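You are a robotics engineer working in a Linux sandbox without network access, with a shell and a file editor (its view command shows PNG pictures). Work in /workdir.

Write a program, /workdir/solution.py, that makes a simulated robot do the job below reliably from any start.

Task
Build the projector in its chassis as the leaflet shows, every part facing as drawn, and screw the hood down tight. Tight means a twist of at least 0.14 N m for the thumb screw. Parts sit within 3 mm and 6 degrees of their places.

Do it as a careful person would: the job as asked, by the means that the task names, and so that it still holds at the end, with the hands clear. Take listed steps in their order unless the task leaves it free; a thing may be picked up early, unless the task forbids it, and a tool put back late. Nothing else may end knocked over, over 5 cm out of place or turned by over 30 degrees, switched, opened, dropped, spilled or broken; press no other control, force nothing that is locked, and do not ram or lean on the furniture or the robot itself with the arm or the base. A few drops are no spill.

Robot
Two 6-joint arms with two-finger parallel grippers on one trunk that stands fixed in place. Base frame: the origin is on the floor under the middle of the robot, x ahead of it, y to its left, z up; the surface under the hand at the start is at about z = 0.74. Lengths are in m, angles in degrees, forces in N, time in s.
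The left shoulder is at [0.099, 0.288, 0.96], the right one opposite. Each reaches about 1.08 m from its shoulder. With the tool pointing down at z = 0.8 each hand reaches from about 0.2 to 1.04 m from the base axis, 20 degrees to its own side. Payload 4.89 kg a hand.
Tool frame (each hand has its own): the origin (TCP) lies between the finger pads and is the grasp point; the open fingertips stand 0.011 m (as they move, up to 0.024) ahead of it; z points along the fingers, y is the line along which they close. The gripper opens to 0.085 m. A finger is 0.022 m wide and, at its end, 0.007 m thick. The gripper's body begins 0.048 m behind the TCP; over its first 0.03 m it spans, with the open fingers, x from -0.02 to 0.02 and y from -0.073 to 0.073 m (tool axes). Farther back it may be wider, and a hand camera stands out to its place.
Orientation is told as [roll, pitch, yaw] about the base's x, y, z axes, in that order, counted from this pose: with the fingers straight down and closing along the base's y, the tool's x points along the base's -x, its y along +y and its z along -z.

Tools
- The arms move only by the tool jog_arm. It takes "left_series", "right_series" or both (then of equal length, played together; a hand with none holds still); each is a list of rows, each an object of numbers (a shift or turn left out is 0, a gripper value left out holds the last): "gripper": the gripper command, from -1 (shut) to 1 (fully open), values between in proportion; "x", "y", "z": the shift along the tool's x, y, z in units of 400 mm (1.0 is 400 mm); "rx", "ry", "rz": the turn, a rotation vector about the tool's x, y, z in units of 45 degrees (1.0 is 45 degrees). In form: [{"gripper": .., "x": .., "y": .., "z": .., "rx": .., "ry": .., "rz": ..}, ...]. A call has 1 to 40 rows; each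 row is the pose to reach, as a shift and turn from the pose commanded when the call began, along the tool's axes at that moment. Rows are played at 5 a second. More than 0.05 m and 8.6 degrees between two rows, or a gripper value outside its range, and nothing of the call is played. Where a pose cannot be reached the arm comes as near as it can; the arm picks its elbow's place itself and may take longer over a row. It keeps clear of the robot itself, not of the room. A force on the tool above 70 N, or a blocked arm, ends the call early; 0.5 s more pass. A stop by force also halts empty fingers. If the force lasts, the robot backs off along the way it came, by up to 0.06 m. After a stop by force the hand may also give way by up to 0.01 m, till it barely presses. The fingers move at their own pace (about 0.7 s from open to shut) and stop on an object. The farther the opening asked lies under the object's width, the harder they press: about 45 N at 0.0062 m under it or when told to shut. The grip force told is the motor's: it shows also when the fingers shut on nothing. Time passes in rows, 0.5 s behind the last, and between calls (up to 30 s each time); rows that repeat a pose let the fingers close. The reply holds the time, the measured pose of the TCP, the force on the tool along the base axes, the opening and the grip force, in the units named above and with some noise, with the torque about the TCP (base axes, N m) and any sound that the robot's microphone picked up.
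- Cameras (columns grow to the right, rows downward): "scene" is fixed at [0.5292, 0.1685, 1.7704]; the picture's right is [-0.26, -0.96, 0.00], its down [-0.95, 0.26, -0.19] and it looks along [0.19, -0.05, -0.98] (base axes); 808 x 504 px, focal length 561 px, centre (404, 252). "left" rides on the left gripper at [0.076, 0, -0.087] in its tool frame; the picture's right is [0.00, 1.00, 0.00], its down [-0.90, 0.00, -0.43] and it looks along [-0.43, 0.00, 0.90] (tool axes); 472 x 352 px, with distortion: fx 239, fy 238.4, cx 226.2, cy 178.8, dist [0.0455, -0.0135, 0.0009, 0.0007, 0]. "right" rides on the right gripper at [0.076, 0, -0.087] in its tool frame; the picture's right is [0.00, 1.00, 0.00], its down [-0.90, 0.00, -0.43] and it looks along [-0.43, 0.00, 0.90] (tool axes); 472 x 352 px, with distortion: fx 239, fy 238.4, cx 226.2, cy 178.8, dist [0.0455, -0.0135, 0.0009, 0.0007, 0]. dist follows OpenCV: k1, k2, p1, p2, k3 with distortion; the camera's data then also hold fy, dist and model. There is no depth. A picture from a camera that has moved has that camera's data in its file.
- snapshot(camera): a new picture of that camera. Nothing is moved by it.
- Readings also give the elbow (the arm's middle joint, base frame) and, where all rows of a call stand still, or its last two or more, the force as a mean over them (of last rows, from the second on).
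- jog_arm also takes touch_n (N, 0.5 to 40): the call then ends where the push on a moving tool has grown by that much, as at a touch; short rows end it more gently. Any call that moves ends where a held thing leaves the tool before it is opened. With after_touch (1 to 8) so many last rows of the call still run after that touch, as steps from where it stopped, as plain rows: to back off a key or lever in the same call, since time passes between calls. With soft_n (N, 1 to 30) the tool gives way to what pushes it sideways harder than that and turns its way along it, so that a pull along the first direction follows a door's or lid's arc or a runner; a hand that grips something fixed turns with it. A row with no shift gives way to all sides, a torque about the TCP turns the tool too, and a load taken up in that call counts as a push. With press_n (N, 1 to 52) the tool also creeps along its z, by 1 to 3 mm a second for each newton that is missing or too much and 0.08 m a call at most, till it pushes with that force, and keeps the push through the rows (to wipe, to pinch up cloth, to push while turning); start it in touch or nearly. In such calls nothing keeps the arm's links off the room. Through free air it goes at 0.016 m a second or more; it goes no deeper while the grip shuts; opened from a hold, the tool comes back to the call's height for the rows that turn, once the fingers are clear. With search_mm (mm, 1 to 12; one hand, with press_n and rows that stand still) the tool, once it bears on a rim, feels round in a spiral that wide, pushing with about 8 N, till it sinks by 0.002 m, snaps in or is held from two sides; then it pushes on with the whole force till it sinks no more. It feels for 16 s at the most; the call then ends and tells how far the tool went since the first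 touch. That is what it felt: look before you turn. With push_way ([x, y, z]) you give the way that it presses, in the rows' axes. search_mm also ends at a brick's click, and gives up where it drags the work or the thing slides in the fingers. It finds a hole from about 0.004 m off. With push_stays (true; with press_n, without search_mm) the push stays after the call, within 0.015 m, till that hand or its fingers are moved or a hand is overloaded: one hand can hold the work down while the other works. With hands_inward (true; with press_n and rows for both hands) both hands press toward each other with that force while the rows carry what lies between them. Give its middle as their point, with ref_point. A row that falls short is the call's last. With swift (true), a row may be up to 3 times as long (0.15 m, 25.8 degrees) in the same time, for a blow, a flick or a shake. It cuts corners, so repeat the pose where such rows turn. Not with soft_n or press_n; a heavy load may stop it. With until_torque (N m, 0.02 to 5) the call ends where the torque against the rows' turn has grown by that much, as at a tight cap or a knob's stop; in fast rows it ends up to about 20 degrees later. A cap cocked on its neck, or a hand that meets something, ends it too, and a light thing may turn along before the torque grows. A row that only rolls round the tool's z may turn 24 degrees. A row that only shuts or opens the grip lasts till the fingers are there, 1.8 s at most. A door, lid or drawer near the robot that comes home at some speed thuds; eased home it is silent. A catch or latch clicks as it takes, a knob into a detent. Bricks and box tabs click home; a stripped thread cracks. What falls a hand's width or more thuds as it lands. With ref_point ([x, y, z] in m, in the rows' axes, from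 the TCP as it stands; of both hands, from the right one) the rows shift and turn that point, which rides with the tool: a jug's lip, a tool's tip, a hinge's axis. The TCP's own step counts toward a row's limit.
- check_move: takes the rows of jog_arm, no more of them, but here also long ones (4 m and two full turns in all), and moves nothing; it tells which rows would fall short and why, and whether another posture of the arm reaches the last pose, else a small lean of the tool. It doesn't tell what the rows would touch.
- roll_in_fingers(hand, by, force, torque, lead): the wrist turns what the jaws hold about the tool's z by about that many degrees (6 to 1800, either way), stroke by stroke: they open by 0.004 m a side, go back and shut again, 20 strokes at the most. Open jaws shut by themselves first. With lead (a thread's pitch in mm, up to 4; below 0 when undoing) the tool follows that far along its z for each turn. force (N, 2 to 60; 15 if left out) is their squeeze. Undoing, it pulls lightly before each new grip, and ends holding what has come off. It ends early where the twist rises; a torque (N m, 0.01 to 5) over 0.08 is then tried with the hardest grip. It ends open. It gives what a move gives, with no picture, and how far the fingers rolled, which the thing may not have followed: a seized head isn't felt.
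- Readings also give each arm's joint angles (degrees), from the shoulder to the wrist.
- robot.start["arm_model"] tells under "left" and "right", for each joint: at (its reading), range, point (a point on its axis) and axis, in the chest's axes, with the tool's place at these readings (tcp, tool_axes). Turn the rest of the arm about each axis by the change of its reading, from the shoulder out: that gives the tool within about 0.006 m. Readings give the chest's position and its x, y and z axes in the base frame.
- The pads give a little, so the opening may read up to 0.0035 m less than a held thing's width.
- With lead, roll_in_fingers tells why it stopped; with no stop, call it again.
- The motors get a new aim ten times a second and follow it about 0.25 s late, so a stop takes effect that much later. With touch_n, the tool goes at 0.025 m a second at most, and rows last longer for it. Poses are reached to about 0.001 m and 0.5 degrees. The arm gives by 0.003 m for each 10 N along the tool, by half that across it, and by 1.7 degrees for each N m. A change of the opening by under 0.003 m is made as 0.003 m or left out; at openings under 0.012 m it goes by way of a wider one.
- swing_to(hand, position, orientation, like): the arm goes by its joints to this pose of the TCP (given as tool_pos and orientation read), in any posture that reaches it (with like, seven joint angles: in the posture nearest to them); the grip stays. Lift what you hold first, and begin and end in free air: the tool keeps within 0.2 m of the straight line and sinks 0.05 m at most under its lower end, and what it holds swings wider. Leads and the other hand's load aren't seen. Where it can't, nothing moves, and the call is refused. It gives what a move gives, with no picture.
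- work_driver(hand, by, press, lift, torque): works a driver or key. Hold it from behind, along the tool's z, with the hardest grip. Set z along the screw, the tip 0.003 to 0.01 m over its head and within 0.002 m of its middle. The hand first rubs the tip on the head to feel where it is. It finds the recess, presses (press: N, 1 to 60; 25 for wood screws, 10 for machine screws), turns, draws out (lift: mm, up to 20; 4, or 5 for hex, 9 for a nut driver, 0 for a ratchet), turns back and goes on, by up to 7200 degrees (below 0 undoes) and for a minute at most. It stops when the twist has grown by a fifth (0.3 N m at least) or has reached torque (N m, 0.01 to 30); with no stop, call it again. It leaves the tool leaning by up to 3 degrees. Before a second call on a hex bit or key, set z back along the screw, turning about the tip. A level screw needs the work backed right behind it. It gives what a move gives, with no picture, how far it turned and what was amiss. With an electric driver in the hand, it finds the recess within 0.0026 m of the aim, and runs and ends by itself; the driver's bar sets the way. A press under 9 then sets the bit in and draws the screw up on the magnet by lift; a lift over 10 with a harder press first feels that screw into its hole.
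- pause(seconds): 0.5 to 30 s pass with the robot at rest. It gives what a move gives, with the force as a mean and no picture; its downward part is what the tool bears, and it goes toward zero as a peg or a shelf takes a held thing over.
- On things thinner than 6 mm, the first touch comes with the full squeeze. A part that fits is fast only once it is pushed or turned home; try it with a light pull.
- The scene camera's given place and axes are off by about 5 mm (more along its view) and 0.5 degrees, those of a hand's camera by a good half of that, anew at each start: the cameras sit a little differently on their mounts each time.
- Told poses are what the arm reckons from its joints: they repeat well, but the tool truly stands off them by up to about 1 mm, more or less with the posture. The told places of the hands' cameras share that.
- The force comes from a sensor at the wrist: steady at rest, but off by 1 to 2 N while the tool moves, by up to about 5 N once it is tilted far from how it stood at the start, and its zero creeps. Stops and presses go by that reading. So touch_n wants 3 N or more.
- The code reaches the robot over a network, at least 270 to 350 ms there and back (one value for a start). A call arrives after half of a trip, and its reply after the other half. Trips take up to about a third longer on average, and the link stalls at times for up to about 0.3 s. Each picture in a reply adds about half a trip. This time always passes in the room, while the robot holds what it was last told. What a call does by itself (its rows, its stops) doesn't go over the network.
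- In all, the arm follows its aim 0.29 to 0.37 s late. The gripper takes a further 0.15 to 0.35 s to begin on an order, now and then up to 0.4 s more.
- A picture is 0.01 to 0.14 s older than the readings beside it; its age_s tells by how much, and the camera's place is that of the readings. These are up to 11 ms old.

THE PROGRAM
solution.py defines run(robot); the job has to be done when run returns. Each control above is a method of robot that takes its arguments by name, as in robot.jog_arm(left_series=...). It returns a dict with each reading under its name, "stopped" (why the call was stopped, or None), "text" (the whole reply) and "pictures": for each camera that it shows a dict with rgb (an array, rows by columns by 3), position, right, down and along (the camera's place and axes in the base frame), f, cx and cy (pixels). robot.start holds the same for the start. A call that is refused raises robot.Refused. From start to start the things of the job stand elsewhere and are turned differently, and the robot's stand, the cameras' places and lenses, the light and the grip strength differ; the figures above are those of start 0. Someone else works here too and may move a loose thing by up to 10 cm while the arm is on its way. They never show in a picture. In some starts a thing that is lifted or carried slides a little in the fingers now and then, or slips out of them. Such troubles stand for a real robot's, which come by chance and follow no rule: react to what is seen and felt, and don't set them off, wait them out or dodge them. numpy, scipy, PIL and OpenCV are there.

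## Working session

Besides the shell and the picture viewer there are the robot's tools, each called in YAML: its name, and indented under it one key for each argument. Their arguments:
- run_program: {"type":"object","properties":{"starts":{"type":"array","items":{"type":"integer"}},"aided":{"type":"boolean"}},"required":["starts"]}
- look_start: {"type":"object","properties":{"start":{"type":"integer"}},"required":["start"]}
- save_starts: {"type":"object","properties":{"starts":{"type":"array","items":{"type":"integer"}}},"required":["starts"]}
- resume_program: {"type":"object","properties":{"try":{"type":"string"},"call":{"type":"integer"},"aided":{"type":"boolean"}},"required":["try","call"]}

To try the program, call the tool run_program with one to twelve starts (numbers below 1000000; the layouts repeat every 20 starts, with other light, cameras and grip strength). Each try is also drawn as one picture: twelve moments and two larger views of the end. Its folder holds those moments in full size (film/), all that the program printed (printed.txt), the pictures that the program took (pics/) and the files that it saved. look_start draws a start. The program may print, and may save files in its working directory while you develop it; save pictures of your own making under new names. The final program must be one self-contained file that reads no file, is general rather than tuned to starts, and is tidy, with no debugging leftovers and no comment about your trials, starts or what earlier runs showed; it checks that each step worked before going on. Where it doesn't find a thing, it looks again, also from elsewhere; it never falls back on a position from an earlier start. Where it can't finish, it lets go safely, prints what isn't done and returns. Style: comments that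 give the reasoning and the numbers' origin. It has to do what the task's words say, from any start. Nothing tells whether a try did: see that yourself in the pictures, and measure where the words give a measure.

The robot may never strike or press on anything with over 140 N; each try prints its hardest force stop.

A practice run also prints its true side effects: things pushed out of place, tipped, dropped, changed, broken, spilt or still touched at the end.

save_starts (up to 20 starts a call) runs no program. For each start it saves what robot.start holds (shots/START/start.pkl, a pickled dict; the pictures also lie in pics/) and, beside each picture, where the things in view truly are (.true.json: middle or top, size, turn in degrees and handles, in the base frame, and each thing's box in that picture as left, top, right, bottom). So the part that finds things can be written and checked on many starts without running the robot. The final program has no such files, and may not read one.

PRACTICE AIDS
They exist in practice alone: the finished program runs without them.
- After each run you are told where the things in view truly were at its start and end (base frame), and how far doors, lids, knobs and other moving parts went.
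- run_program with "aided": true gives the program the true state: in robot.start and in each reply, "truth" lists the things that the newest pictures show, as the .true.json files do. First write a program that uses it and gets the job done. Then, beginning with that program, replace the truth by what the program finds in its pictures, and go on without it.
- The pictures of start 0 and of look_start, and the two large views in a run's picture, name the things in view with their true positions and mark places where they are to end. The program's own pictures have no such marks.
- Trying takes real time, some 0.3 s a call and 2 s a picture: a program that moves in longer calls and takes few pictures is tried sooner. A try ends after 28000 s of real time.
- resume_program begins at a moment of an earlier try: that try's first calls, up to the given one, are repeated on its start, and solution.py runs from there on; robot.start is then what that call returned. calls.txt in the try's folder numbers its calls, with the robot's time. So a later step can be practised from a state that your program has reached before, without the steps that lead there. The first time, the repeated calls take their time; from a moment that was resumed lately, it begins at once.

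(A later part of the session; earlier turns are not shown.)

```bash
cd /workdir/dev; cat src/60_scout.py; cat harness.py
```

```text
# ---------------------------------------------------------------------------
# Looking
# ---------------------------------------------------------------------------

HIGH = 1080     # a hand at this height clears the leaflet, the tallest thing on the table
# Places (x, y, pitch) from which the left hand sees its half of the table; the right one mirrors them.
LOOKOUTS = ((540, 400, 0), (770, 400, 0), (860, 330, -20), (730, 100, -10), (540, 120, 0))

# How far a guessed pose may be off: x, y, z and the turns about them.
ANYHOW = (10, 10, 10, 10, 10, 10)
UPRIGHT = (10, 10, 2, 0.01, 0.01, 10)
WITHIN_PLAY = (2, 2, 0.5, 0.01, 0.01, 1)


class Scout:
    """Moves the hands about and keeps the world up to date with their cameras."""

    def __init__(self, world):
        self.world = world
        self.arm = world.arms[0]    # the arm at work; the other one waits at its side

    def raised(self, arm, tool):
        """The tool pose, lifted to where the hand can come and go."""
        return moved(tool, max(0, self.world.relief().travel_lack(arm, tool[None])[0] + 0.5) * Z)

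    def park(self, arm):
        home = aimed((450, 620 * arm.side, HIGH), -Z, 0)
        if apart(arm.pose, home)[0] > 20:
            arm.follow(route(self.world.relief(), arm, home))

    def travel(self, arm, goal):
        for other in self.world.arms:
            if other is not arm:
                self.park(other)
        self.arm = arm
        arm.follow(route(self.world.relief(), arm, goal))

    def view(self):
        """A picture from where the hand is. Things that it misses in their places are to be looked for."""
        view = self.arm.view()
        for thing in self.world.loose:
            # A glint can raise a false alarm time and again, so each thing is allowed only a few.
            if thing.pose is not None and thing is not self.arm.load and not thing.state and thing.alarms < 3:
                support = colour_support(view, thing.shape, thing.pose, self.world.bodies(thing))
                if support.area > 0.3 * thing.shape.aspects.area.mean() and support.against > 0.35:
                    thing.state, thing.alarms = MAYBE_MOVED, thing.alarms + 1
        return view

    def view_from(self, arm, tool):
        self.travel(arm, tool)
        arm.open_to(WIDE_OPEN)
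        return self.view()

    def look_at(self, thing, frame, earlier=(), distance=None, rival=None):
        """One more view of a thing at that pose, by the arm at work if it gets there."""
        for arm in sorted(self.world.arms, key=lambda arm: arm is not self.arm):
            tool = viewpoint(self.world, arm, thing, frame, earlier, distance or 150 + 0.7 * thing.shape.radius, rival)
            if tool is not None:
                return self.view_from(arm, tool)
        raise Setback(f'no camera gets near the {thing.name}')

    def look_round(self, thing, count, distance=None):
        """So many views of a thing's place, from different sides."""
        views = []
        for _ in range(count):
            views.append(self.look_at(thing, thing.pose, views, distance))
        return views

    def survey(self, scatter=0):
        """Views of the whole table; with scatter, from other places than before."""
        views = []
        for arm, (x, y, pitch) in itertools.product(self.world.arms, LOOKOUTS):
            back, aside, spin = LOT.uniform((0, -scatter, -scatter), scatter)
            place = x - back, y * arm.side + aside, HIGH
            views.append(self.view_from(arm, aimed(place, -pose(turn=pitch * Y)[:3, 2], spin)))
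        return views

    def sighting(self, thing, guess, views, doubt=ANYHOW, reaches=FROM_AFAR):
        """The thing fitted to the views near a guess."""
        kind, others = thing.kind, self.world.bodies(thing)
        frame = fit(kind.shape, guess, views, others, doubt, reaches)
        if kind is SCREW:
            # Its turn about its own axis doesn't show; the grips want its y level.
            frame = frame @ pose(turn=np.degrees(np.arctan2(frame[2, 1], frame[2, 0])) * Z)
        side = frame[:3, :3] @ kind.sides[np.argmax(kind.sides @ frame[2, :3])]
        # What is level as nearly as the pictures can tell, a millimetre at its rim, is taken to be so.
        if angle(side, Z) < np.degrees(1 / kind.shape.radius):
            frame, doubt = moved(frame, turn=turn_onto(side, Z)), UPRIGHT
        return Sighting(kind.shape, fit(kind.shape, frame, views, others, doubt, FROM_NEAR[1:]), views, others)

    def best_of(self, thing, guesses, views, doubt=ANYHOW):
        return max(self.sighting(thing, guess, views, doubt) for guess in guesses)

    def contest(self, thing, found, views, doubt=ANYHOW):
        """The best of a sighting and its flips, and the pose of the next best unless that is clearly worse."""
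        kind = thing.kind
        size = np.ptp(kind.shape.corners, axis=0)
        flips = [found.pose @ turn for turn in QUARTER_TURNS
                 if np.abs(np.abs(turn[:3, :3]) @ size - size).max() < 10 and (doubt is ANYHOW or turn[2, 2] > 0.9)]
        field = [found] + [self.sighting(thing, flip, views, doubt, FROM_NEAR)
                           for flip in unlike(kind, [found.pose] + flips, 24, 1, 30)[1:]]
        scores = np.array([sighting.score for sighting in field])
        if thing.pose is not None:
            # What hasn't fallen still has the same side up.
            same = [((sighting.pose @ kind.alike)[:, 2, :3] @ thing.pose[2, :3]).max() > 0.7 for sighting in field]
            scores[same] += (0.2 if thing.tumbled else 3) * CLEAR_LEAD
        first, *close = (field[i] for i in np.argsort(-scores) if scores[i] > scores.max() - CLEAR_LEAD)
        return first, close[0].pose if close else None

    def search(self, thing, views, upright, near=None, reach=0):
        """Sightings of a thing within that reach of a pose, or anywhere on the table."""
        corners = self.world.table.corners[:, :2] if near is None else near[None, :2, 3]
        guesses = Search(thing.kind, views, self.world.bodies(thing), self.world.level).best(
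            corners.min(axis=0) - reach, corners.max(axis=0) + reach, upright)
        return [self.sighting(thing, guess, views, UPRIGHT if upright else ANYHOW) for guess in guesses]

    def spot(self, things, views, share):
        """Finds things that stand on the table and show that share of their edges in a survey.

        It surveys again from elsewhere for those still missing. Only the bin may be absent.
        """
        for again in (False, True, True):
            if again:
                views += self.survey(40)
            # Of two things in one colour the larger comes first, lest the smaller be seen in it.
            for thing in sorted(things, key=lambda thing: -thing.shape.radius):
                if thing.pose is None and (sightings := self.search(thing, views, True)):
                    found, _ = self.contest(thing, max(sightings), views, UPRIGHT)
                    if found.likely and found.share > share:
                        thing.pose = found.pose
            missing = [thing.name for thing in things if thing.pose is None and thing is not self.world.bin]
            if not missing:
                return
        raise Setback(f'the {missing[0]} is nowhere to be seen')

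    def study(self, thing, guess):
        """Looks at a guess from several sides till the thing's pose is certain, and notes whether it is seated."""
        views, rival = [self.look_at(thing, guess)], None
        while len(views) < 5:
            views.append(self.look_at(thing, guess, views, rival=rival))
            found = self.sighting(thing, guess, views)
            if not found.sure or thing.tumbled:
                found = max([found] + self.search(thing, views, False, guess, 40))
            if found.score <= 0:
                break
            found, rival = self.contest(thing, found, views)
            # Views that were aimed beside the thing are too poor to settle its pose.
            aimed_well, guess = apart(guess, found.pose)[0] < 25, found.pose
            if found.sure and aimed_well and rival is None:
                thing.tumbled = False
                break
        if not found.sure:
            raise Setback(f'the {thing.name} is not there')
        # Of poses that look alike, the one turned least from the last known is kept.
        known = guess if thing.kind is SCREW else thing.pose
        thing.pose = min(guess @ thing.kind.alike, key=lambda frame: apart(frame, known)[1])
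        if apart(thing.pose, thing.holder.pose @ thing.seat)[0] < 10:
            self.refit(thing.holder, views)
        thing.seated = is_seated(thing)

    def guesses(self, thing):
        """Where a thing may be: where it was, near there, or anywhere on the table."""
        def likeliest(views, *where):
            sightings = self.search(thing, views, True, *where) + self.search(thing, views, False, *where)
            return unlike(thing.kind, [found.pose for found in sorted(sightings)[::-1]], 3, thing.shape.radius, 180)

        if thing.state == ASTRAY:
            drop = self.world.relief(thing).lack(carry(thing.pose, thing.shape.skin), 0, 0)
            thing.pose = moved(thing.pose, min(drop, 0) * Z)
        else:
            yield thing.pose
        with suppress(Setback):
            # A thing is moved by 100 at most, and rolls about as far when it falls.
            yield from likeliest(self.look_round(thing, 3, 280), thing.pose, 160)
        yield from likeliest(self.survey(40))

    def locate(self, thing):
        """Finds a thing exactly, wherever it is now."""
        try:
            for guess in self.guesses(thing):
                with suppress(Setback):
                    return self.study(thing, guess)
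            raise Setback(f'the {thing.name} is nowhere to be seen')
        finally:
            thing.state = UNDISTURBED

    def refit(self, thing, views):
        """Corrects a thing's pose by a millimetre or two, and tells whether the views show it there."""
        others = self.world.bodies(thing)
        found = Sighting(thing.shape, fit(thing.shape, thing.pose, views, others, WITHIN_PLAY, (5, 2.5, 1.5)),
                         views, others)
        if found.likely:
            thing.pose = found.pose
        return found.likely

    def calibrate(self, arm, survey):
        """Learns how an arm's camera sits: only then do views of the jig from near and far agree."""
        world, jig, self.arm = self.world, self.world.jig, arm
        near = self.look_round(jig, 5)
        views = [view for view in survey + near if view.arm is arm]
        for reaches in ((12, 8, 5, 3), (2, 1.5)):
            jig.pose = fit(JIG.shape, jig.pose, views, world.bodies(jig), UPRIGHT, reaches, arm)
            world.level = jig.pose[2, 3]
            world.chassis.pose = self.best_of(world.chassis, jig.pose @ JIG.alike, near, UPRIGHT).pose

    def sort_plates(self, full_rack):
        """Tells by their colours which plate stands in which slot of the rack, and which way round."""
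        world = self.world
        self.arm = world.nearer_arm(full_rack)
        views = self.look_round(full_rack, 3)
        world.rack.pose = self.sighting(full_rack, full_rack.pose, views, UPRIGHT).pose
        plates = [part for part in world.parts if part.kind in (FRESNEL, PANEL, MIRROR, BOARD)]
        slots = [world.rack.pose @ pose((x, 0, RACK_FLOOR)) for x in RACK_SLOTS]
        choices = np.array([[slot @ plate.kind.resting(Z) @ HALF_TURNS[:2] for slot in slots] for plate in plates])
        scores = np.zeros(choices.shape[:3])
        for choice, view in itertools.product(np.ndindex(scores.shape), views):
            support = colour_support(view, plates[choice[0]].shape, choices[choice], world.bodies())
            scores[choice] += support.area * support.votes
        for i, slot in zip(*linear_sum_assignment(-scores.max(axis=2))):
            plates[i].pose = choices[i, slot, scores[i, slot].argmax()]
        world.rack.pose = self.best_of(world.rack, world.rack.pose @ FULL_RACK.alike, views, UPRIGHT).pose

    def take_stock(self):
        """Finds the table and everything on it."""
        world = self.world
        left, right = world.arms
        for arm in world.arms:
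            arm.follow([moved(arm.pose, (HIGH - arm.pose[2, 3]) * Z)])
        views = self.survey()
        points = np.vstack([view.table_points(world.level) for view in views])[:, :2].astype('f4')
        # The cameras' errors make the table seem a little larger than it is.
        middle, size, turn = cv2.minAreaRect(points)
        world.table = Shape([prism(cv2.boxPoints((middle, np.subtract(size, 20), turn)), (-1, 0), 'table')])
        # The hands go lower only when the tall things are known. Few edges fit before the calibration.
        tall = [world.leaflet, world.hood, world.bin]
        self.spot([world.jig, *tall], views, 0.35)
        world.chassis.pose = world.jig.pose
        self.calibrate(right, views)
        seen_by_right = world.jig.pose
        self.calibrate(left, views)
        right.zero = difference(seen_by_right, world.jig.pose)[0]
        for view in views:
            view.correct()
        for thing in tall:
            if thing.pose is not None:
                thing.pose = self.sighting(thing, thing.pose, views, UPRIGHT).pose
        full_rack = Thing('rack', FULL_RACK)
        self.spot([full_rack], views, 0.55)
        self.sort_plates(full_rack)
        self.spot([world.stand, *world.loose], views, 0.65)


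def is_seated(thing):
    """Whether a thing is in its seat, well within the 3 mm and 6 degrees that the task allows."""
    seat = thing.holder.pose @ thing.seat
    off, turn = difference(seat, thing.pose)[0], turn_between(thing.kind, seat, thing.pose)
    if thing.kind is SCREW:
        # A screw leans a little till its thread takes, and sinks as it is turned.
        return np.hypot(*off[:2]) < 2.5 and -THREAD_LENGTH - 2 < off[2] < 2 and turn < 9
    return np.linalg.norm(off) < 2.2 and turn < 4.5
# ---- practice harness ----
import pickle, sys, time, traceback, functools
_LOG=open(OPT.get('log','log.txt'),'w'); _S=dict(n=0,t=0,truth={},pics=0,drops=0); _R=np.random.default_rng()
def log(*a): _LOG.write(f"[{_S['n']:3d} {_S['t']:5.0f}s c{time.process_time():4.0f}] "+' '.join(str(x) for x in a)+'\n'); _LOG.flush()
_print=print
def print(*a): log('PRINT',*a)
def ps(T):
    if T is None: return 'None'
    e=Rotation.from_matrix(T[:3,:3]).as_rotvec(degrees=True); return '(%.1f %.1f %.1f|%.1f %.1f %.1f)'%(*T[:3,3],*e)
NAMES={'lamp':'lamp','funnel':'funnel','fresnel':'fresnel','panel':'panel','mirror':'mirror','unit':'unit','board':'board','fan':'fan','hood':'hood','screw':'screw','chassis':'chassis','leaflet':'leaflet'}
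def truth_of(thing,T=None):
    T=thing.pose if T is None else T
    key=[k for k in NAMES if k in thing.name]
    c=[t for n,ts in _S['truth'].items() if key and key[0] in n for t in ts]
    if not c or T is None: return ''
    mid=carry(T,(thing.shape.corners.max(0)+thing.shape.corners.min(0))/2)
    t=min(c,key=lambda t:np.linalg.norm(np.array(t['centre'])*1000-mid))
    d=mid-np.array(t['centre'])*1000; dy=(np.degrees(np.arctan2(T[1,0],T[0,0]))-t['yaw']+180)%360-180
    return 'ERR(%.1f %.1f %.1f yaw %.0f tilt %.0f/%.0f)'%(*d,dy,angle(T[:3,2],Z),t['tilt'])
class Recorder:
    def __init__(s,robot):
        s.r=robot; s.Refused=robot.Refused; s.start=robot.start; s.f=open('rec.pkl','wb') if OPT.get('rec',1) else None; s.keep('start',{},robot.start)
    def keep(s,name,kw,r):
        tr={}
        for t in r.get('truth') or []: tr.setdefault(t['name'],[]).append(t)
        for n,ts in tr.items():
            old=_S['truth'].get(n,[])
            if len(ts)==1 and ('screw' in n or 'fresnel' in n) and old: ts=ts+[max(old,key=lambda o:np.linalg.norm(np.subtract(o['centre'],ts[0]['centre'])))]
            _S['truth'][n]=ts
        _S['t']=r.get('time',_S['t'])
        if s.f: pickle.dump((name,kw,dict(r)),s.f); s.f.flush()
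    def __getattr__(s,name):
        def call(**kw):
            w=_S.get('w'); a=w and [a for a in w.arms if a.load]
            if a and name=='jog_arm' and len(kw)==1 and _S['drops']<OPT.get('maxdrops',4) and any(k in a[0].load.name for k in OPT.get('only',[''])):
                key=a[0].name+'_series'; rows=kw[key]
                if len(rows)>4 and _R.random()<OPT.get('drop',0)*len(rows)/30:
                    i=_R.integers(len(rows)-2); g=min(1,2*(a[0].gap+14)/85-1); _S['drops']+=1; log('FORCED DROP',a[0].load.name,'row',i,'of',len(rows))
                    r=dict(s.r.jog_arm(**{key:rows[:i]+[dict(x,gripper=g) for x in rows[i:i+4]]})); r['stopped']='the held thing left the tool'; _S['n']+=1; s.keep(name,kw,r); return r
            r=getattr(s.r,name)(**kw); _S['n']+=1; _S['pics']+=name=='snapshot'; s.keep(name,kw,r)
            if name!='snapshot':
                ex=[l for l in r['text'].split('\n') if not l.startswith(('left','right','chest','time'))]
                if ex: log('   reply',name,str(ex).replace('; the commanded pose now lies on the row\'s line, as far along as the tool got','').replace('the force on the tool changed by as much as was asked','touch'))
            return r
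        return call
def trace(owner,name,fmt):
    f=owner[name] if isinstance(owner,dict) else getattr(owner,name)
    @functools.wraps(f)
    def g(*a,**k):
        pre=fmt(*a,**k); next(pre); r=f(*a,**k)
        try: pre.send(r)
        except StopIteration: pass
        return r
    if isinstance(owner,dict): owner[name]=g
    else: setattr(owner,name,g)
def sg(s): return 's%.0f v%.2f e%.2f w%.2f'%(s.score,s.votes,s.share,s.worst)
def _contest(self,thing,best,views,doubt=None):
    b,rival=yield; log('  seen',thing.name,len(views),views[-1].arm.name[0],ps(b.pose),sg(b),'RIVAL' if rival is not None else '','FLIP' if b is not best else '','' if b.sure else 'UNSURE',truth_of(thing,b.pose))
trace(Scout,'contest',_contest)
def _study(self,thing,guess,f=Scout.study):
    try: return f(self,thing,guess)
    except Setback as e: log('  study FAILED',e,ps(guess),truth_of(thing,guess)); raise
Scout.study=_study
def _view(self):
    was={t for t in self.world.loose if t.state}; v=yield; v.n=_S['n']
    for t in self.world.loose:
        if t.state and t not in was: log('  ALARM',t.name,np.round(colour_support(v,t.shape,t.pose,self.world.bodies(t)),2).tolist(),truth_of(t))
    if OPT.get('rec',1): pickle.dump((_S['n'],v.arm.mount,self.world.level,self.world.table and self.world.table.corners,{t.name:t.pose for t in self.world.things},v.arm.load and v.arm.load.name,v.arm.zero),open('states.pkl','ab'))
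trace(Scout,'view',_view)
def _cal(self,arm,*a):
    yield; log('calibrated',arm.name,'mount',ps(arm.mount),'jig',ps(self.world.jig.pose),'chassis',ps(self.world.chassis.pose),truth_of(self.world.chassis))
trace(Scout,'calibrate',_cal)
def _refit(self,thing,views):
    T=thing.pose; yield; log('  refit',thing.name,ps(pose(*difference(T,thing.pose))),truth_of(thing))
trace(Scout,'refit',_refit)
def _plan(world,thing,*a):
    l=yield; log(' plan',thing.name,l.arm.name,'width',l.width,'final' if l.final else 'STOP '+ps(l.goal),'lean %.0f->%.0f'%(angle((thing.pose@l.grip)[:3,2],-Z),angle((l.goal@l.grip)[:3,2],-Z)),'tip',carry(l.grip,[0,0,fingertip(l.width)]).round(1))
trace(globals(),'plan',_plan)
def _hold(self,arm,view):
    h=arm.hold; yield; log('  hold',ps(pose(*difference(h,arm.hold))),truth_of(arm.load))
trace(Builder,'check_hold',_hold)
def _let(self,gape):
    t=self.load
    if t: log('  let go',t.name,'in seat',ps(inverse(t.holder.pose@t.seat)@t.pose),'F',self.reading('contact_force'),'gape',gape,truth_of(t))
    yield
trace(Arm,'let_go',_let)
def _seated(t):
    r=yield
    if apart(t.holder.pose@t.seat,t.pose)[0]<10: log('  seated',r,t.name,ps(inverse(t.holder.pose@t.seat)@t.pose))
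trace(globals(),'is_seated',_seated)
class Done(BaseException): pass
def _stock(self):
    _S['w']=self.world; yield; log('stock level %.1f'%self.world.level,'table',self.world.table.corners[:4,:2].round().tolist())
    for t in self.world.things: log('   ',t.name,ps(t.pose),truth_of(t))
    if OPT.get('stock_only'): raise Done
trace(Scout,'take_stock',_stock)
_run=run
def run(robot):
    global _R; _R=np.random.default_rng([OPT.get('seed',0),int(abs(sum(robot.start['left_tool_pos'])+robot.start['pictures']['scene']['position'][0])*1e4)])
    try: _run(Recorder(robot))
    except Done: pass
    except Exception: log('CRASH',traceback.format_exc()); _print('CRASH',traceback.format_exc()[-300:])
    log('END pics',_S['pics'])
```

```bash
cd /workdir/dev; cat src/30_vision.py
```

```text
# ---------------------------------------------------------------------------
# Finding a known shape in pictures
# ---------------------------------------------------------------------------

def looks(colours):
    """Brightness and two hues as logarithms; the 15 keeps the grain of dark pixels in bounds."""
    mix = np.array([[1 / 3, 0.7, -0.4], [1 / 3, 0, 0.8], [1 / 3, -0.7, -0.4]], 'f4')
    return np.log(np.asarray(colours, 'f4') + 15) @ mix


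TINT_LOOKS = looks(TINT_COLOURS)
TINT_PEAK = -np.log(TINT_SCATTER).sum(axis=1)


def tint_of(paint, upness):
    return 2 * paint + (upness < 0.5)


def likelihood(seen, tint):
    """The log density of these looks on that tint, with wide tails for shadows and glints."""
    off = (seen - TINT_LOOKS[tint]) / TINT_SCATTER[tint]
    return TINT_PEAK[tint] - 4 * np.log1p(np.einsum('...i,...i', off, off) / 5)


def vote(seen, tint, without):
    """From -1 to 1: how much better a pixel is explained by a thing's tint than without the thing.

    Either way it could show something that isn't known yet; hence the lower bounds. A pixel within
    about two scatters of the tint never counts against it, however well it suits the background.
    """
    with_thing = likelihood(seen, tint)
    strangeness = np.clip((TINT_PEAK[tint] - with_thing - 2.5) / 2.5, 0, 1)
    return np.clip((np.maximum(with_thing, 0) - np.maximum(without, 1)) / 3, -strangeness, 1)


class View:
    """A picture of a hand's camera, freed of distortion, colour cast and exposure."""

    def __init__(self, picture, arm):
        self.arm, self.tool, self.hand = arm, arm.pose, gripper(round(arm.gap)).in_view
        axes = Rotation.from_matrix(np.c_[picture['right'], picture['down'], picture['along']])
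        self.told = pose(1000 * np.array(picture['position']) + arm.zero, axes.as_rotvec(degrees=True))
        # The told centre counts from the corner of the first pixel, OpenCV from its middle.
        self.focal, self.centre = picture['f'], np.array([picture['cx'], picture['cy']]) - 0.5
        self.size = np.array(picture['rgb'].shape[1::-1])
        lens, ideal = (np.array([[self.focal, 0, self.centre[0]], [0, fy, self.centre[1]], [0, 0, 1]])
                       for fy in (picture.get('fy', self.focal), self.focal))
        maps = cv2.initUndistortRectifyMap(lens, np.array(picture.get('dist', np.zeros(5))), None, ideal,
                                           tuple(self.size), cv2.CV_32FC1)
        rgb = cv2.remap(picture['rgb'], *maps, cv2.INTER_LANCZOS4, borderMode=cv2.BORDER_REPLICATE)
        bluish = np.linalg.norm((looks(rgb) - TINT_LOOKS[2 * PAINT_NUMBER['table']])[..., 1:], axis=2) < 0.12
        if bluish.mean() > 0.05:
            arm.gain = TINT_COLOURS[2 * PAINT_NUMBER['table']] / np.median(rgb[bluish], axis=0)
        self.rgb = cv2.GaussianBlur((rgb * arm.gain).astype('f4'), (0, 0), 0.5)
        self.looks = looks(self.rgb)

    @property
    def pose(self):
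        return self.told @ self.arm.mount

    @property
    def eye(self):
        return self.pose[:3, 3]

    def project(self, points):
        local = carry(inverse(self.pose), points)
        return local[..., :2] / np.maximum(local[..., 2:], 1) * self.focal + self.centre

    def rays(self, pixels):
        return unit(np.c_[(pixels - self.centre) / self.focal, np.ones(len(pixels))]) @ self.pose[:3, :3].T

    def cast(self, pixels, bodies):
        return cast(self.eye, self.rays(pixels), bodies + [(self.hand, self.tool)])

    def at(self, layer, pixels):
        """A picture-sized array's values at these pixels, or at the border nearest to them."""
        column, row = np.moveaxis(np.clip(pixels + 0.5, 0, self.size - 1).astype(int), -1, 0)
        return layer[row, column]

    def grid(self):
        """The middles of the picture's blocks of 2 x 2 pixels."""
        return np.stack(np.meshgrid(*(np.arange(0.5, n, 2) for n in self.size)), axis=-1).reshape(-1, 2)

    def spread(self, values):
        """Values for `grid` as a picture-sized array."""
        return values.reshape(-1, (self.size[0] + 1) // 2).repeat(2, axis=0).repeat(2, axis=1)

    @cached_property
    def clear(self):
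        """How far each pixel sees before the hand, with a margin, is in the way; 0 at the border."""
        clear = cv2.erode(self.spread(self.cast(self.grid(), []).distance).astype('f4'), np.ones((9, 9)))
        clear[:6] = clear[-6:] = clear[:, :10] = clear[:, -12:] = 0
        return clear

    def correct(self):
        """Brings a view from before its arm's calibration up to date."""
        self.told, self.tool = moved(self.told, self.arm.zero), moved(self.tool, self.arm.zero)
        vars(self).pop('clear', None)

    def table_points(self, level):
        """Places at that level where the picture shows a patch of bare table."""
        bare = likelihood(self.looks, 2 * PAINT_NUMBER['table']) > 4
        rows, columns = np.nonzero(cv2.morphologyEx(bare.astype('u1'), cv2.MORPH_OPEN, np.ones((15, 15))))
        rays = self.rays(np.c_[columns, rows][::7])
        rays = rays[rays[:, 2] < -0.6]
        return self.eye + rays * (level - self.eye[2]) / rays[:, 2:]


class Outline:
    """The edges of a shape that a view should show, with the step of colour across each."""

    def __init__(self, view, shape, frame, others):
        self.view, self.shape = view, shape
        edges = shape.edges
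        points = carry(frame, edges.points)
        distance = np.linalg.norm(view.eye - points, axis=1)
        facing = np.einsum('nkj,nj->nk', edges.normals @ frame[:3, :3].T, view.eye - points) > 0
        self.index = np.flatnonzero(np.where(edges.crease, facing.any(axis=1), facing.sum(axis=1) == 1)
                                    & (view.at(view.clear, view.project(points)) > distance))
        _, pixels, across, _ = self.drawn(frame)
        samples = np.vstack([pixels, pixels + 0.6 * across, pixels - 0.6 * across])
        hits = view.cast(samples, [(shape, frame)] + others)
        up = np.clip(hits.normal[:, 2:], 0, 1)
        colours = up * TINT_COLOURS[2 * hits.paint] + (1 - up) * TINT_COLOURS[2 * hits.paint + 1]
        on, ahead, behind = np.split(hits.distance, 3)
        _, colour_ahead, colour_behind = np.split(colours, 3)
        # Whatever lies beyond an edge is a little in its shade.
        step = (colour_ahead * np.where(ahead > behind + 3, 0.8, 1)[:, None]
                - colour_behind * np.where(behind > ahead + 3, 0.8, 1)[:, None])
        # A face that is seen at under 4 degrees is too narrow to show its colour.
        grazed = np.abs(np.sum(hits.normal * view.rays(samples), axis=1)) < 0.07
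        known = ((hits.paint != UNKNOWN) & ~grazed).reshape(3, -1)[1:].all(axis=0)
        shows = known & (on > distance[self.index] - 0.3) & (np.linalg.norm(step, axis=1) > 15)
        self.index, self.step = self.index[shows], step[shows]

    def drawn(self, frame):
        """The edge points, their pixels, the direction across the edge there, and its length in pixels."""
        edges = self.shape.edges
        points = carry(frame, edges.points[self.index])
        pixels = self.view.project(points)
        along = self.view.project(points + 0.1 * edges.tangents[self.index] @ frame[:3, :3].T) - pixels
        return (points, pixels, unit(along)[:, ::-1] * (1, -1),
                10 * self.shape.spacing * np.linalg.norm(along, axis=1))

    def find(self, pixels, across, reach):
        """How many pixels off the expected step really lies, and how plain it is (0 to 1)."""
        offsets = np.arange(-reach - 1, reach + 1.1, 0.5)
        line = pixels[:, None] + offsets[:, None] * across[:, None]
        beside = across[:, None, ::-1] * (1, -1)
        profile = np.mean([cv2.remap(self.view.rgb, (line + k * beside).astype('f4'), None, cv2.INTER_CUBIC)
                           for k in (-1, 0, 1)], axis=0)
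        slope = np.einsum('nsc,nc->ns', profile[:, 2:] - profile[:, :-2], unit(self.step))
        before, here, after, offsets = slope[:, :-2], slope[:, 1:-1], slope[:, 2:], offsets[2:-2]
        # Grain alone gives slopes of up to 3 levels a pixel.
        merit = np.where((here >= before) & (here > after) & (here > 3),
                         np.sqrt(np.abs(here)) * np.exp(-(offsets / reach) ** 2), 0)
        best = np.arange(len(merit)), merit.argmax(axis=1)
        before, here, after = before[best], here[best], after[best]
        # A parabola through three samples gives the fraction of a pixel.
        offset = offsets[best[1]] + 0.25 * (before - after) / np.minimum(before - 2 * here + after, -1e-6)
        found = merit[best] > 0
        return np.where(found, offset, reach), np.where(found, np.clip(here / 20, 0, 1), 0)


FROM_AFAR, FROM_NEAR = (8, 4, 2), (3, 1.5)


def fit(shape, guess, views, others, doubt, reaches=FROM_NEAR, mount_of=None):
    """The pose near a guess at which the shape's edges lie on those of the pictures.

    `doubt` is how far the guess may be off in x, y, z and in the turns about them. Edges are
    sought within each of `reaches` (pixels) in turn. With `mount_of`, the way that arm's camera
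    sits on its hand is corrected along with the pose.
    """
    frame = guess
    stiffness = np.r_[doubt, np.full(6, 3 if mount_of else 1e-6)] ** -2.0
    for reach in reaches:
        outlines = [o for o in (Outline(view, shape, frame, others) for view in views) if len(o.index)]
        for _ in range(3):
            normal = np.diag(stiffness)
            pull = -stiffness * np.concatenate([*difference(guess, frame), np.zeros(6)])
            for outline in outlines:
                camera = outline.view.pose
                points, pixels, across, length = outline.drawn(frame)
                offset, plain = outline.find(pixels, across, reach)
                local = carry(inverse(camera), points)
                in_camera = (np.c_[across, -np.sum(across * local[:, :2], axis=1) / local[:, 2]]
                             * outline.view.focal / local[:, 2:])
                in_base = in_camera @ camera[:3, :3].T
                slopes = np.c_[in_base, np.radians(np.cross(points - frame[:3, 3], in_base)),
                               -in_camera, -np.radians(np.cross(local, in_camera))]
                # Neighbouring pixels err together: eight of them count as one measurement.
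                weight = plain * length / 8 / (1 + (3 * offset / reach) ** 2)
                normal += slopes.T @ (slopes * weight[:, None])
                pull += slopes.T @ (weight * offset)
            step = np.linalg.solve(normal, pull)
            frame = moved(frame, step[:3], step[3:6])
            if mount_of:
                mount_of.mount = mount_of.mount @ pose(step[6:9], step[9:])
    return frame


Support = namedtuple('Support', 'area votes against')


def colour_support(view, shape, frame, others):
    """The area of a shape that a view should show, the mean vote there, and the share of votes against."""
    corners = np.clip(view.project(carry(frame, shape.corners)), 0, view.size - 1)
    low, high = corners.min(axis=0), corners.max(axis=0)
    pixels = np.stack(np.meshgrid(*np.linspace(low, high, 50).T), axis=-1).reshape(-1, 2)
    own = cast(view.eye, view.rays(pixels), [(shape, frame)])
    covered = own.distance < view.at(view.clear, pixels)
    pixels, own = pixels[covered], Hits(*(column[covered] for column in own))
    rest = view.cast(pixels, others)
    shows = own.distance < rest.distance + 2
    if not shows.any():
        return Support(0, 0, 0)
    seen = view.at(view.looks, pixels)
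    votes = vote(seen, tint_of(own.paint, own.normal[:, 2]), likelihood(seen, tint_of(rest.paint, rest.normal[:, 2])))
    # A mirror explains any colour a little, so only a plain match with its back outvotes it.
    votes = np.where(own.paint == UNKNOWN, 0.3, votes)[shows]
    depth = own.distance[shows] * (view.rays(pixels[shows]) @ view.pose[:3, 2])
    return Support(np.prod((high - low) / 49) * np.sum((depth / view.focal) ** 2), votes.mean(), np.mean(votes < -0.5))


def edge_support(view, shape, frame, others):
    """The length of a shape's edges that a view should show, and the share of it that does."""
    outline = Outline(view, shape, frame, others)
    if not len(outline.index):
        return 0, 0
    _, pixels, across, length = outline.drawn(frame)
    offset, _ = outline.find(pixels, across, 3)
    # Faint edges may get lost in a blurred picture, so they weigh less.
    weight = length * np.minimum(np.linalg.norm(outline.step, axis=1) / 60, 1)
    millimetres = np.linalg.norm(view.eye - frame[:3, 3]) / view.focal
    return weight.sum() * millimetres, np.average(1 / (1 + (offset / 1.2) ** 4), weights=weight + 1e-9)


CLEAR_LEAD = 150    # in a sighting's score: about what the lamp's diode or a board's chip adds to it


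class Sighting:
    """How well some views bear out that a shape has a certain pose."""

    def __init__(self, shape, frame, views, others):
        self.pose = frame
        area, votes, length, share = np.array([(*colour_support(view, shape, frame, others)[:2],
                                                *edge_support(view, shape, frame, others)) for view in views]).T
        # An edge counts like a strip of colour 4 mm wide, for or against.
        self.score = area @ votes + 4 * length @ (2 * share - 1)
        self.votes, self.share = area @ votes / max(area.sum(), 1), length @ share / max(length.sum(), 1)
        self.worst = share[length >= 0.4 * length.max()].min()
        self.likely = self.votes > 0.1 and self.share > 0.35
        self.sure = self.votes > 0 and self.share > 0.65 and self.worst > 0.45

    def __lt__(self, other):
        return self.score < other.score


class Search:
    """Rough poses of a thing by colour alone: many are drawn by lot, the best climb to their peaks."""

    def __init__(self, kind, views, others, level):
        self.kind, self.views, self.level = kind, views, level
        self.backdrops = []
        for view in views:
            hits = view.cast(view.grid(), others)
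            explained = likelihood(view.looks, view.spread(tint_of(hits.paint, hits.normal[:, 2])))
            # Beyond the table any colour may turn up, so nothing there counts as a sign.
            free = view.spread(np.where(hits.paint == UNKNOWN, 0, hits.distance + 3))
            self.backdrops.append((explained, np.minimum(free, view.clear)))

    def scores(self, frames, points=ASPECT_POINTS, least=-1):
        """The sum of the votes over the area that the thing would cover, none counted under `least`."""
        aspects = self.kind.shape.aspects
        total = np.zeros(len(frames))
        for view, (explained, free) in zip(self.views, self.backdrops):
            towards = np.einsum('ni,nij->nj', unit(view.eye - frames[:, :3, 3]), frames[:, :3, :3])
            aspect = SIGHT_LINES.query(towards)[1]
            places = carry_each(frames, aspects.points[aspect, :points])
            pixels = view.project(places)
            upness = np.einsum('npj,nj->np', aspects.normals[aspect, :points], frames[:, 2, :3])
            paints = aspects.paints[aspect, :points]
            shows = np.linalg.norm(places - view.eye, axis=2) < view.at(free, pixels)
            votes = np.maximum(vote(view.at(view.looks, pixels), tint_of(paints, upness), view.at(explained, pixels)), least)
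            total += aspects.area[aspect] * np.mean(votes * shows * (paints != UNKNOWN), axis=1)
        return total

    def draw(self, places, upright):
        """A pose over each place: resting on the table or, unless upright, maybe on something or askew."""
        count = len(places)
        rests = np.array([self.kind.resting(side) for side in self.kind.sides[:1 if upright else None]])
        frames = (pose(np.c_[places[:, :2], np.full(count, self.level)], np.outer(LOT.uniform(0, 360, count), Z))
                  @ LOT.choice(rests, count))
        if upright:
            return frames
        raised = LOT.random((count, 1)) < 0.5
        return self.above_table(moved(frames, raised * LOT.uniform(0, 60, (count, 1)) * Z,
                                      raised * LOT.normal(0, 15, (count, 3))))

    def above_table(self, frames):
        lowest = (frames[:, 2, :3] @ self.kind.shape.corners.T).min(axis=1)
        frames[:, 2, 3] = np.maximum(frames[:, 2, 3], self.level - lowest)
        return frames

    def climb(self, place, upright):
        """The best poses near a place, bred from many that are drawn there."""
        radius = self.kind.shape.radius
        frames = self.draw(place + LOT.normal(0, radius / 5, (400, 2)), upright)
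        frames = frames[np.argsort(-self.scores(frames, 32, -0.6))[:12]]
        freedom = np.array([[1, 1, 0], [0, 0, 1]]) if upright else np.ones((2, 3))
        for size in np.geomspace(0.25, 0.04, 8 if upright else 14):
            steps = LOT.normal(0, size, (len(frames), 8, 2, 3)) * freedom * [[0.5 * radius], [45]]
            steps[:, 0] = 0
            steps = steps.reshape(-1, 2, 3)
            brood = self.above_table(moved(frames.repeat(8, axis=0), steps[:, 0], steps[:, 1]))
            scores = self.scores(brood).reshape(-1, 8)
            frames = brood[8 * np.arange(len(frames)) + scores.argmax(axis=1)]
        return unlike(self.kind, frames[np.argsort(-scores.max(axis=1))], 3, radius / 6, 20)

    def best(self, low, high, upright):
        """Likely poses between two corners on the table."""
        radius = self.kind.shape.radius
        count = int(np.clip(20 * np.prod(high - low) / radius ** 2, 2000, 30000))
        frames = self.draw(LOT.uniform(low, high, (count, 2)), upright)
        # A pose drawn by lot fits only in part, so at first its misses count little against it.
        frames = frames[np.argsort(-self.scores(frames, 16, -0.15))[:count // 20]]
        # The smaller a thing, the more places pass for it.
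        places = unlike(self.kind, frames, max(2, 400 // radius), 0.7 * radius, 180)
        frames = np.array([frame for place in places for frame in self.climb(place[:2, 3], upright)])
        scores = self.scores(frames)
        return frames[scores > max(0, 0.15 * scores.max())]


def turn_between(kind, one, other):
    """The angle between two poses of a thing, as far as it can be told."""
    cosines = (np.einsum('ij,nij->n', other[:3, :3], one[:3, :3] @ kind.alike[:, :3, :3]) - 1) / 2
    return np.degrees(np.arccos(np.clip(cosines.max(), -1, 1)))


def unlike(kind, frames, count, distance, turn):
    """The first so many poses that differ from each other by at least that distance or turn."""
    kept = []
    for frame in frames:
        if len(kept) < count and all(np.linalg.norm(frame[:3, 3] - other[:3, 3]) > distance
                                     or turn_between(kind, frame, other) > turn for other in kept):
            kept.append(frame)
    return kept
```

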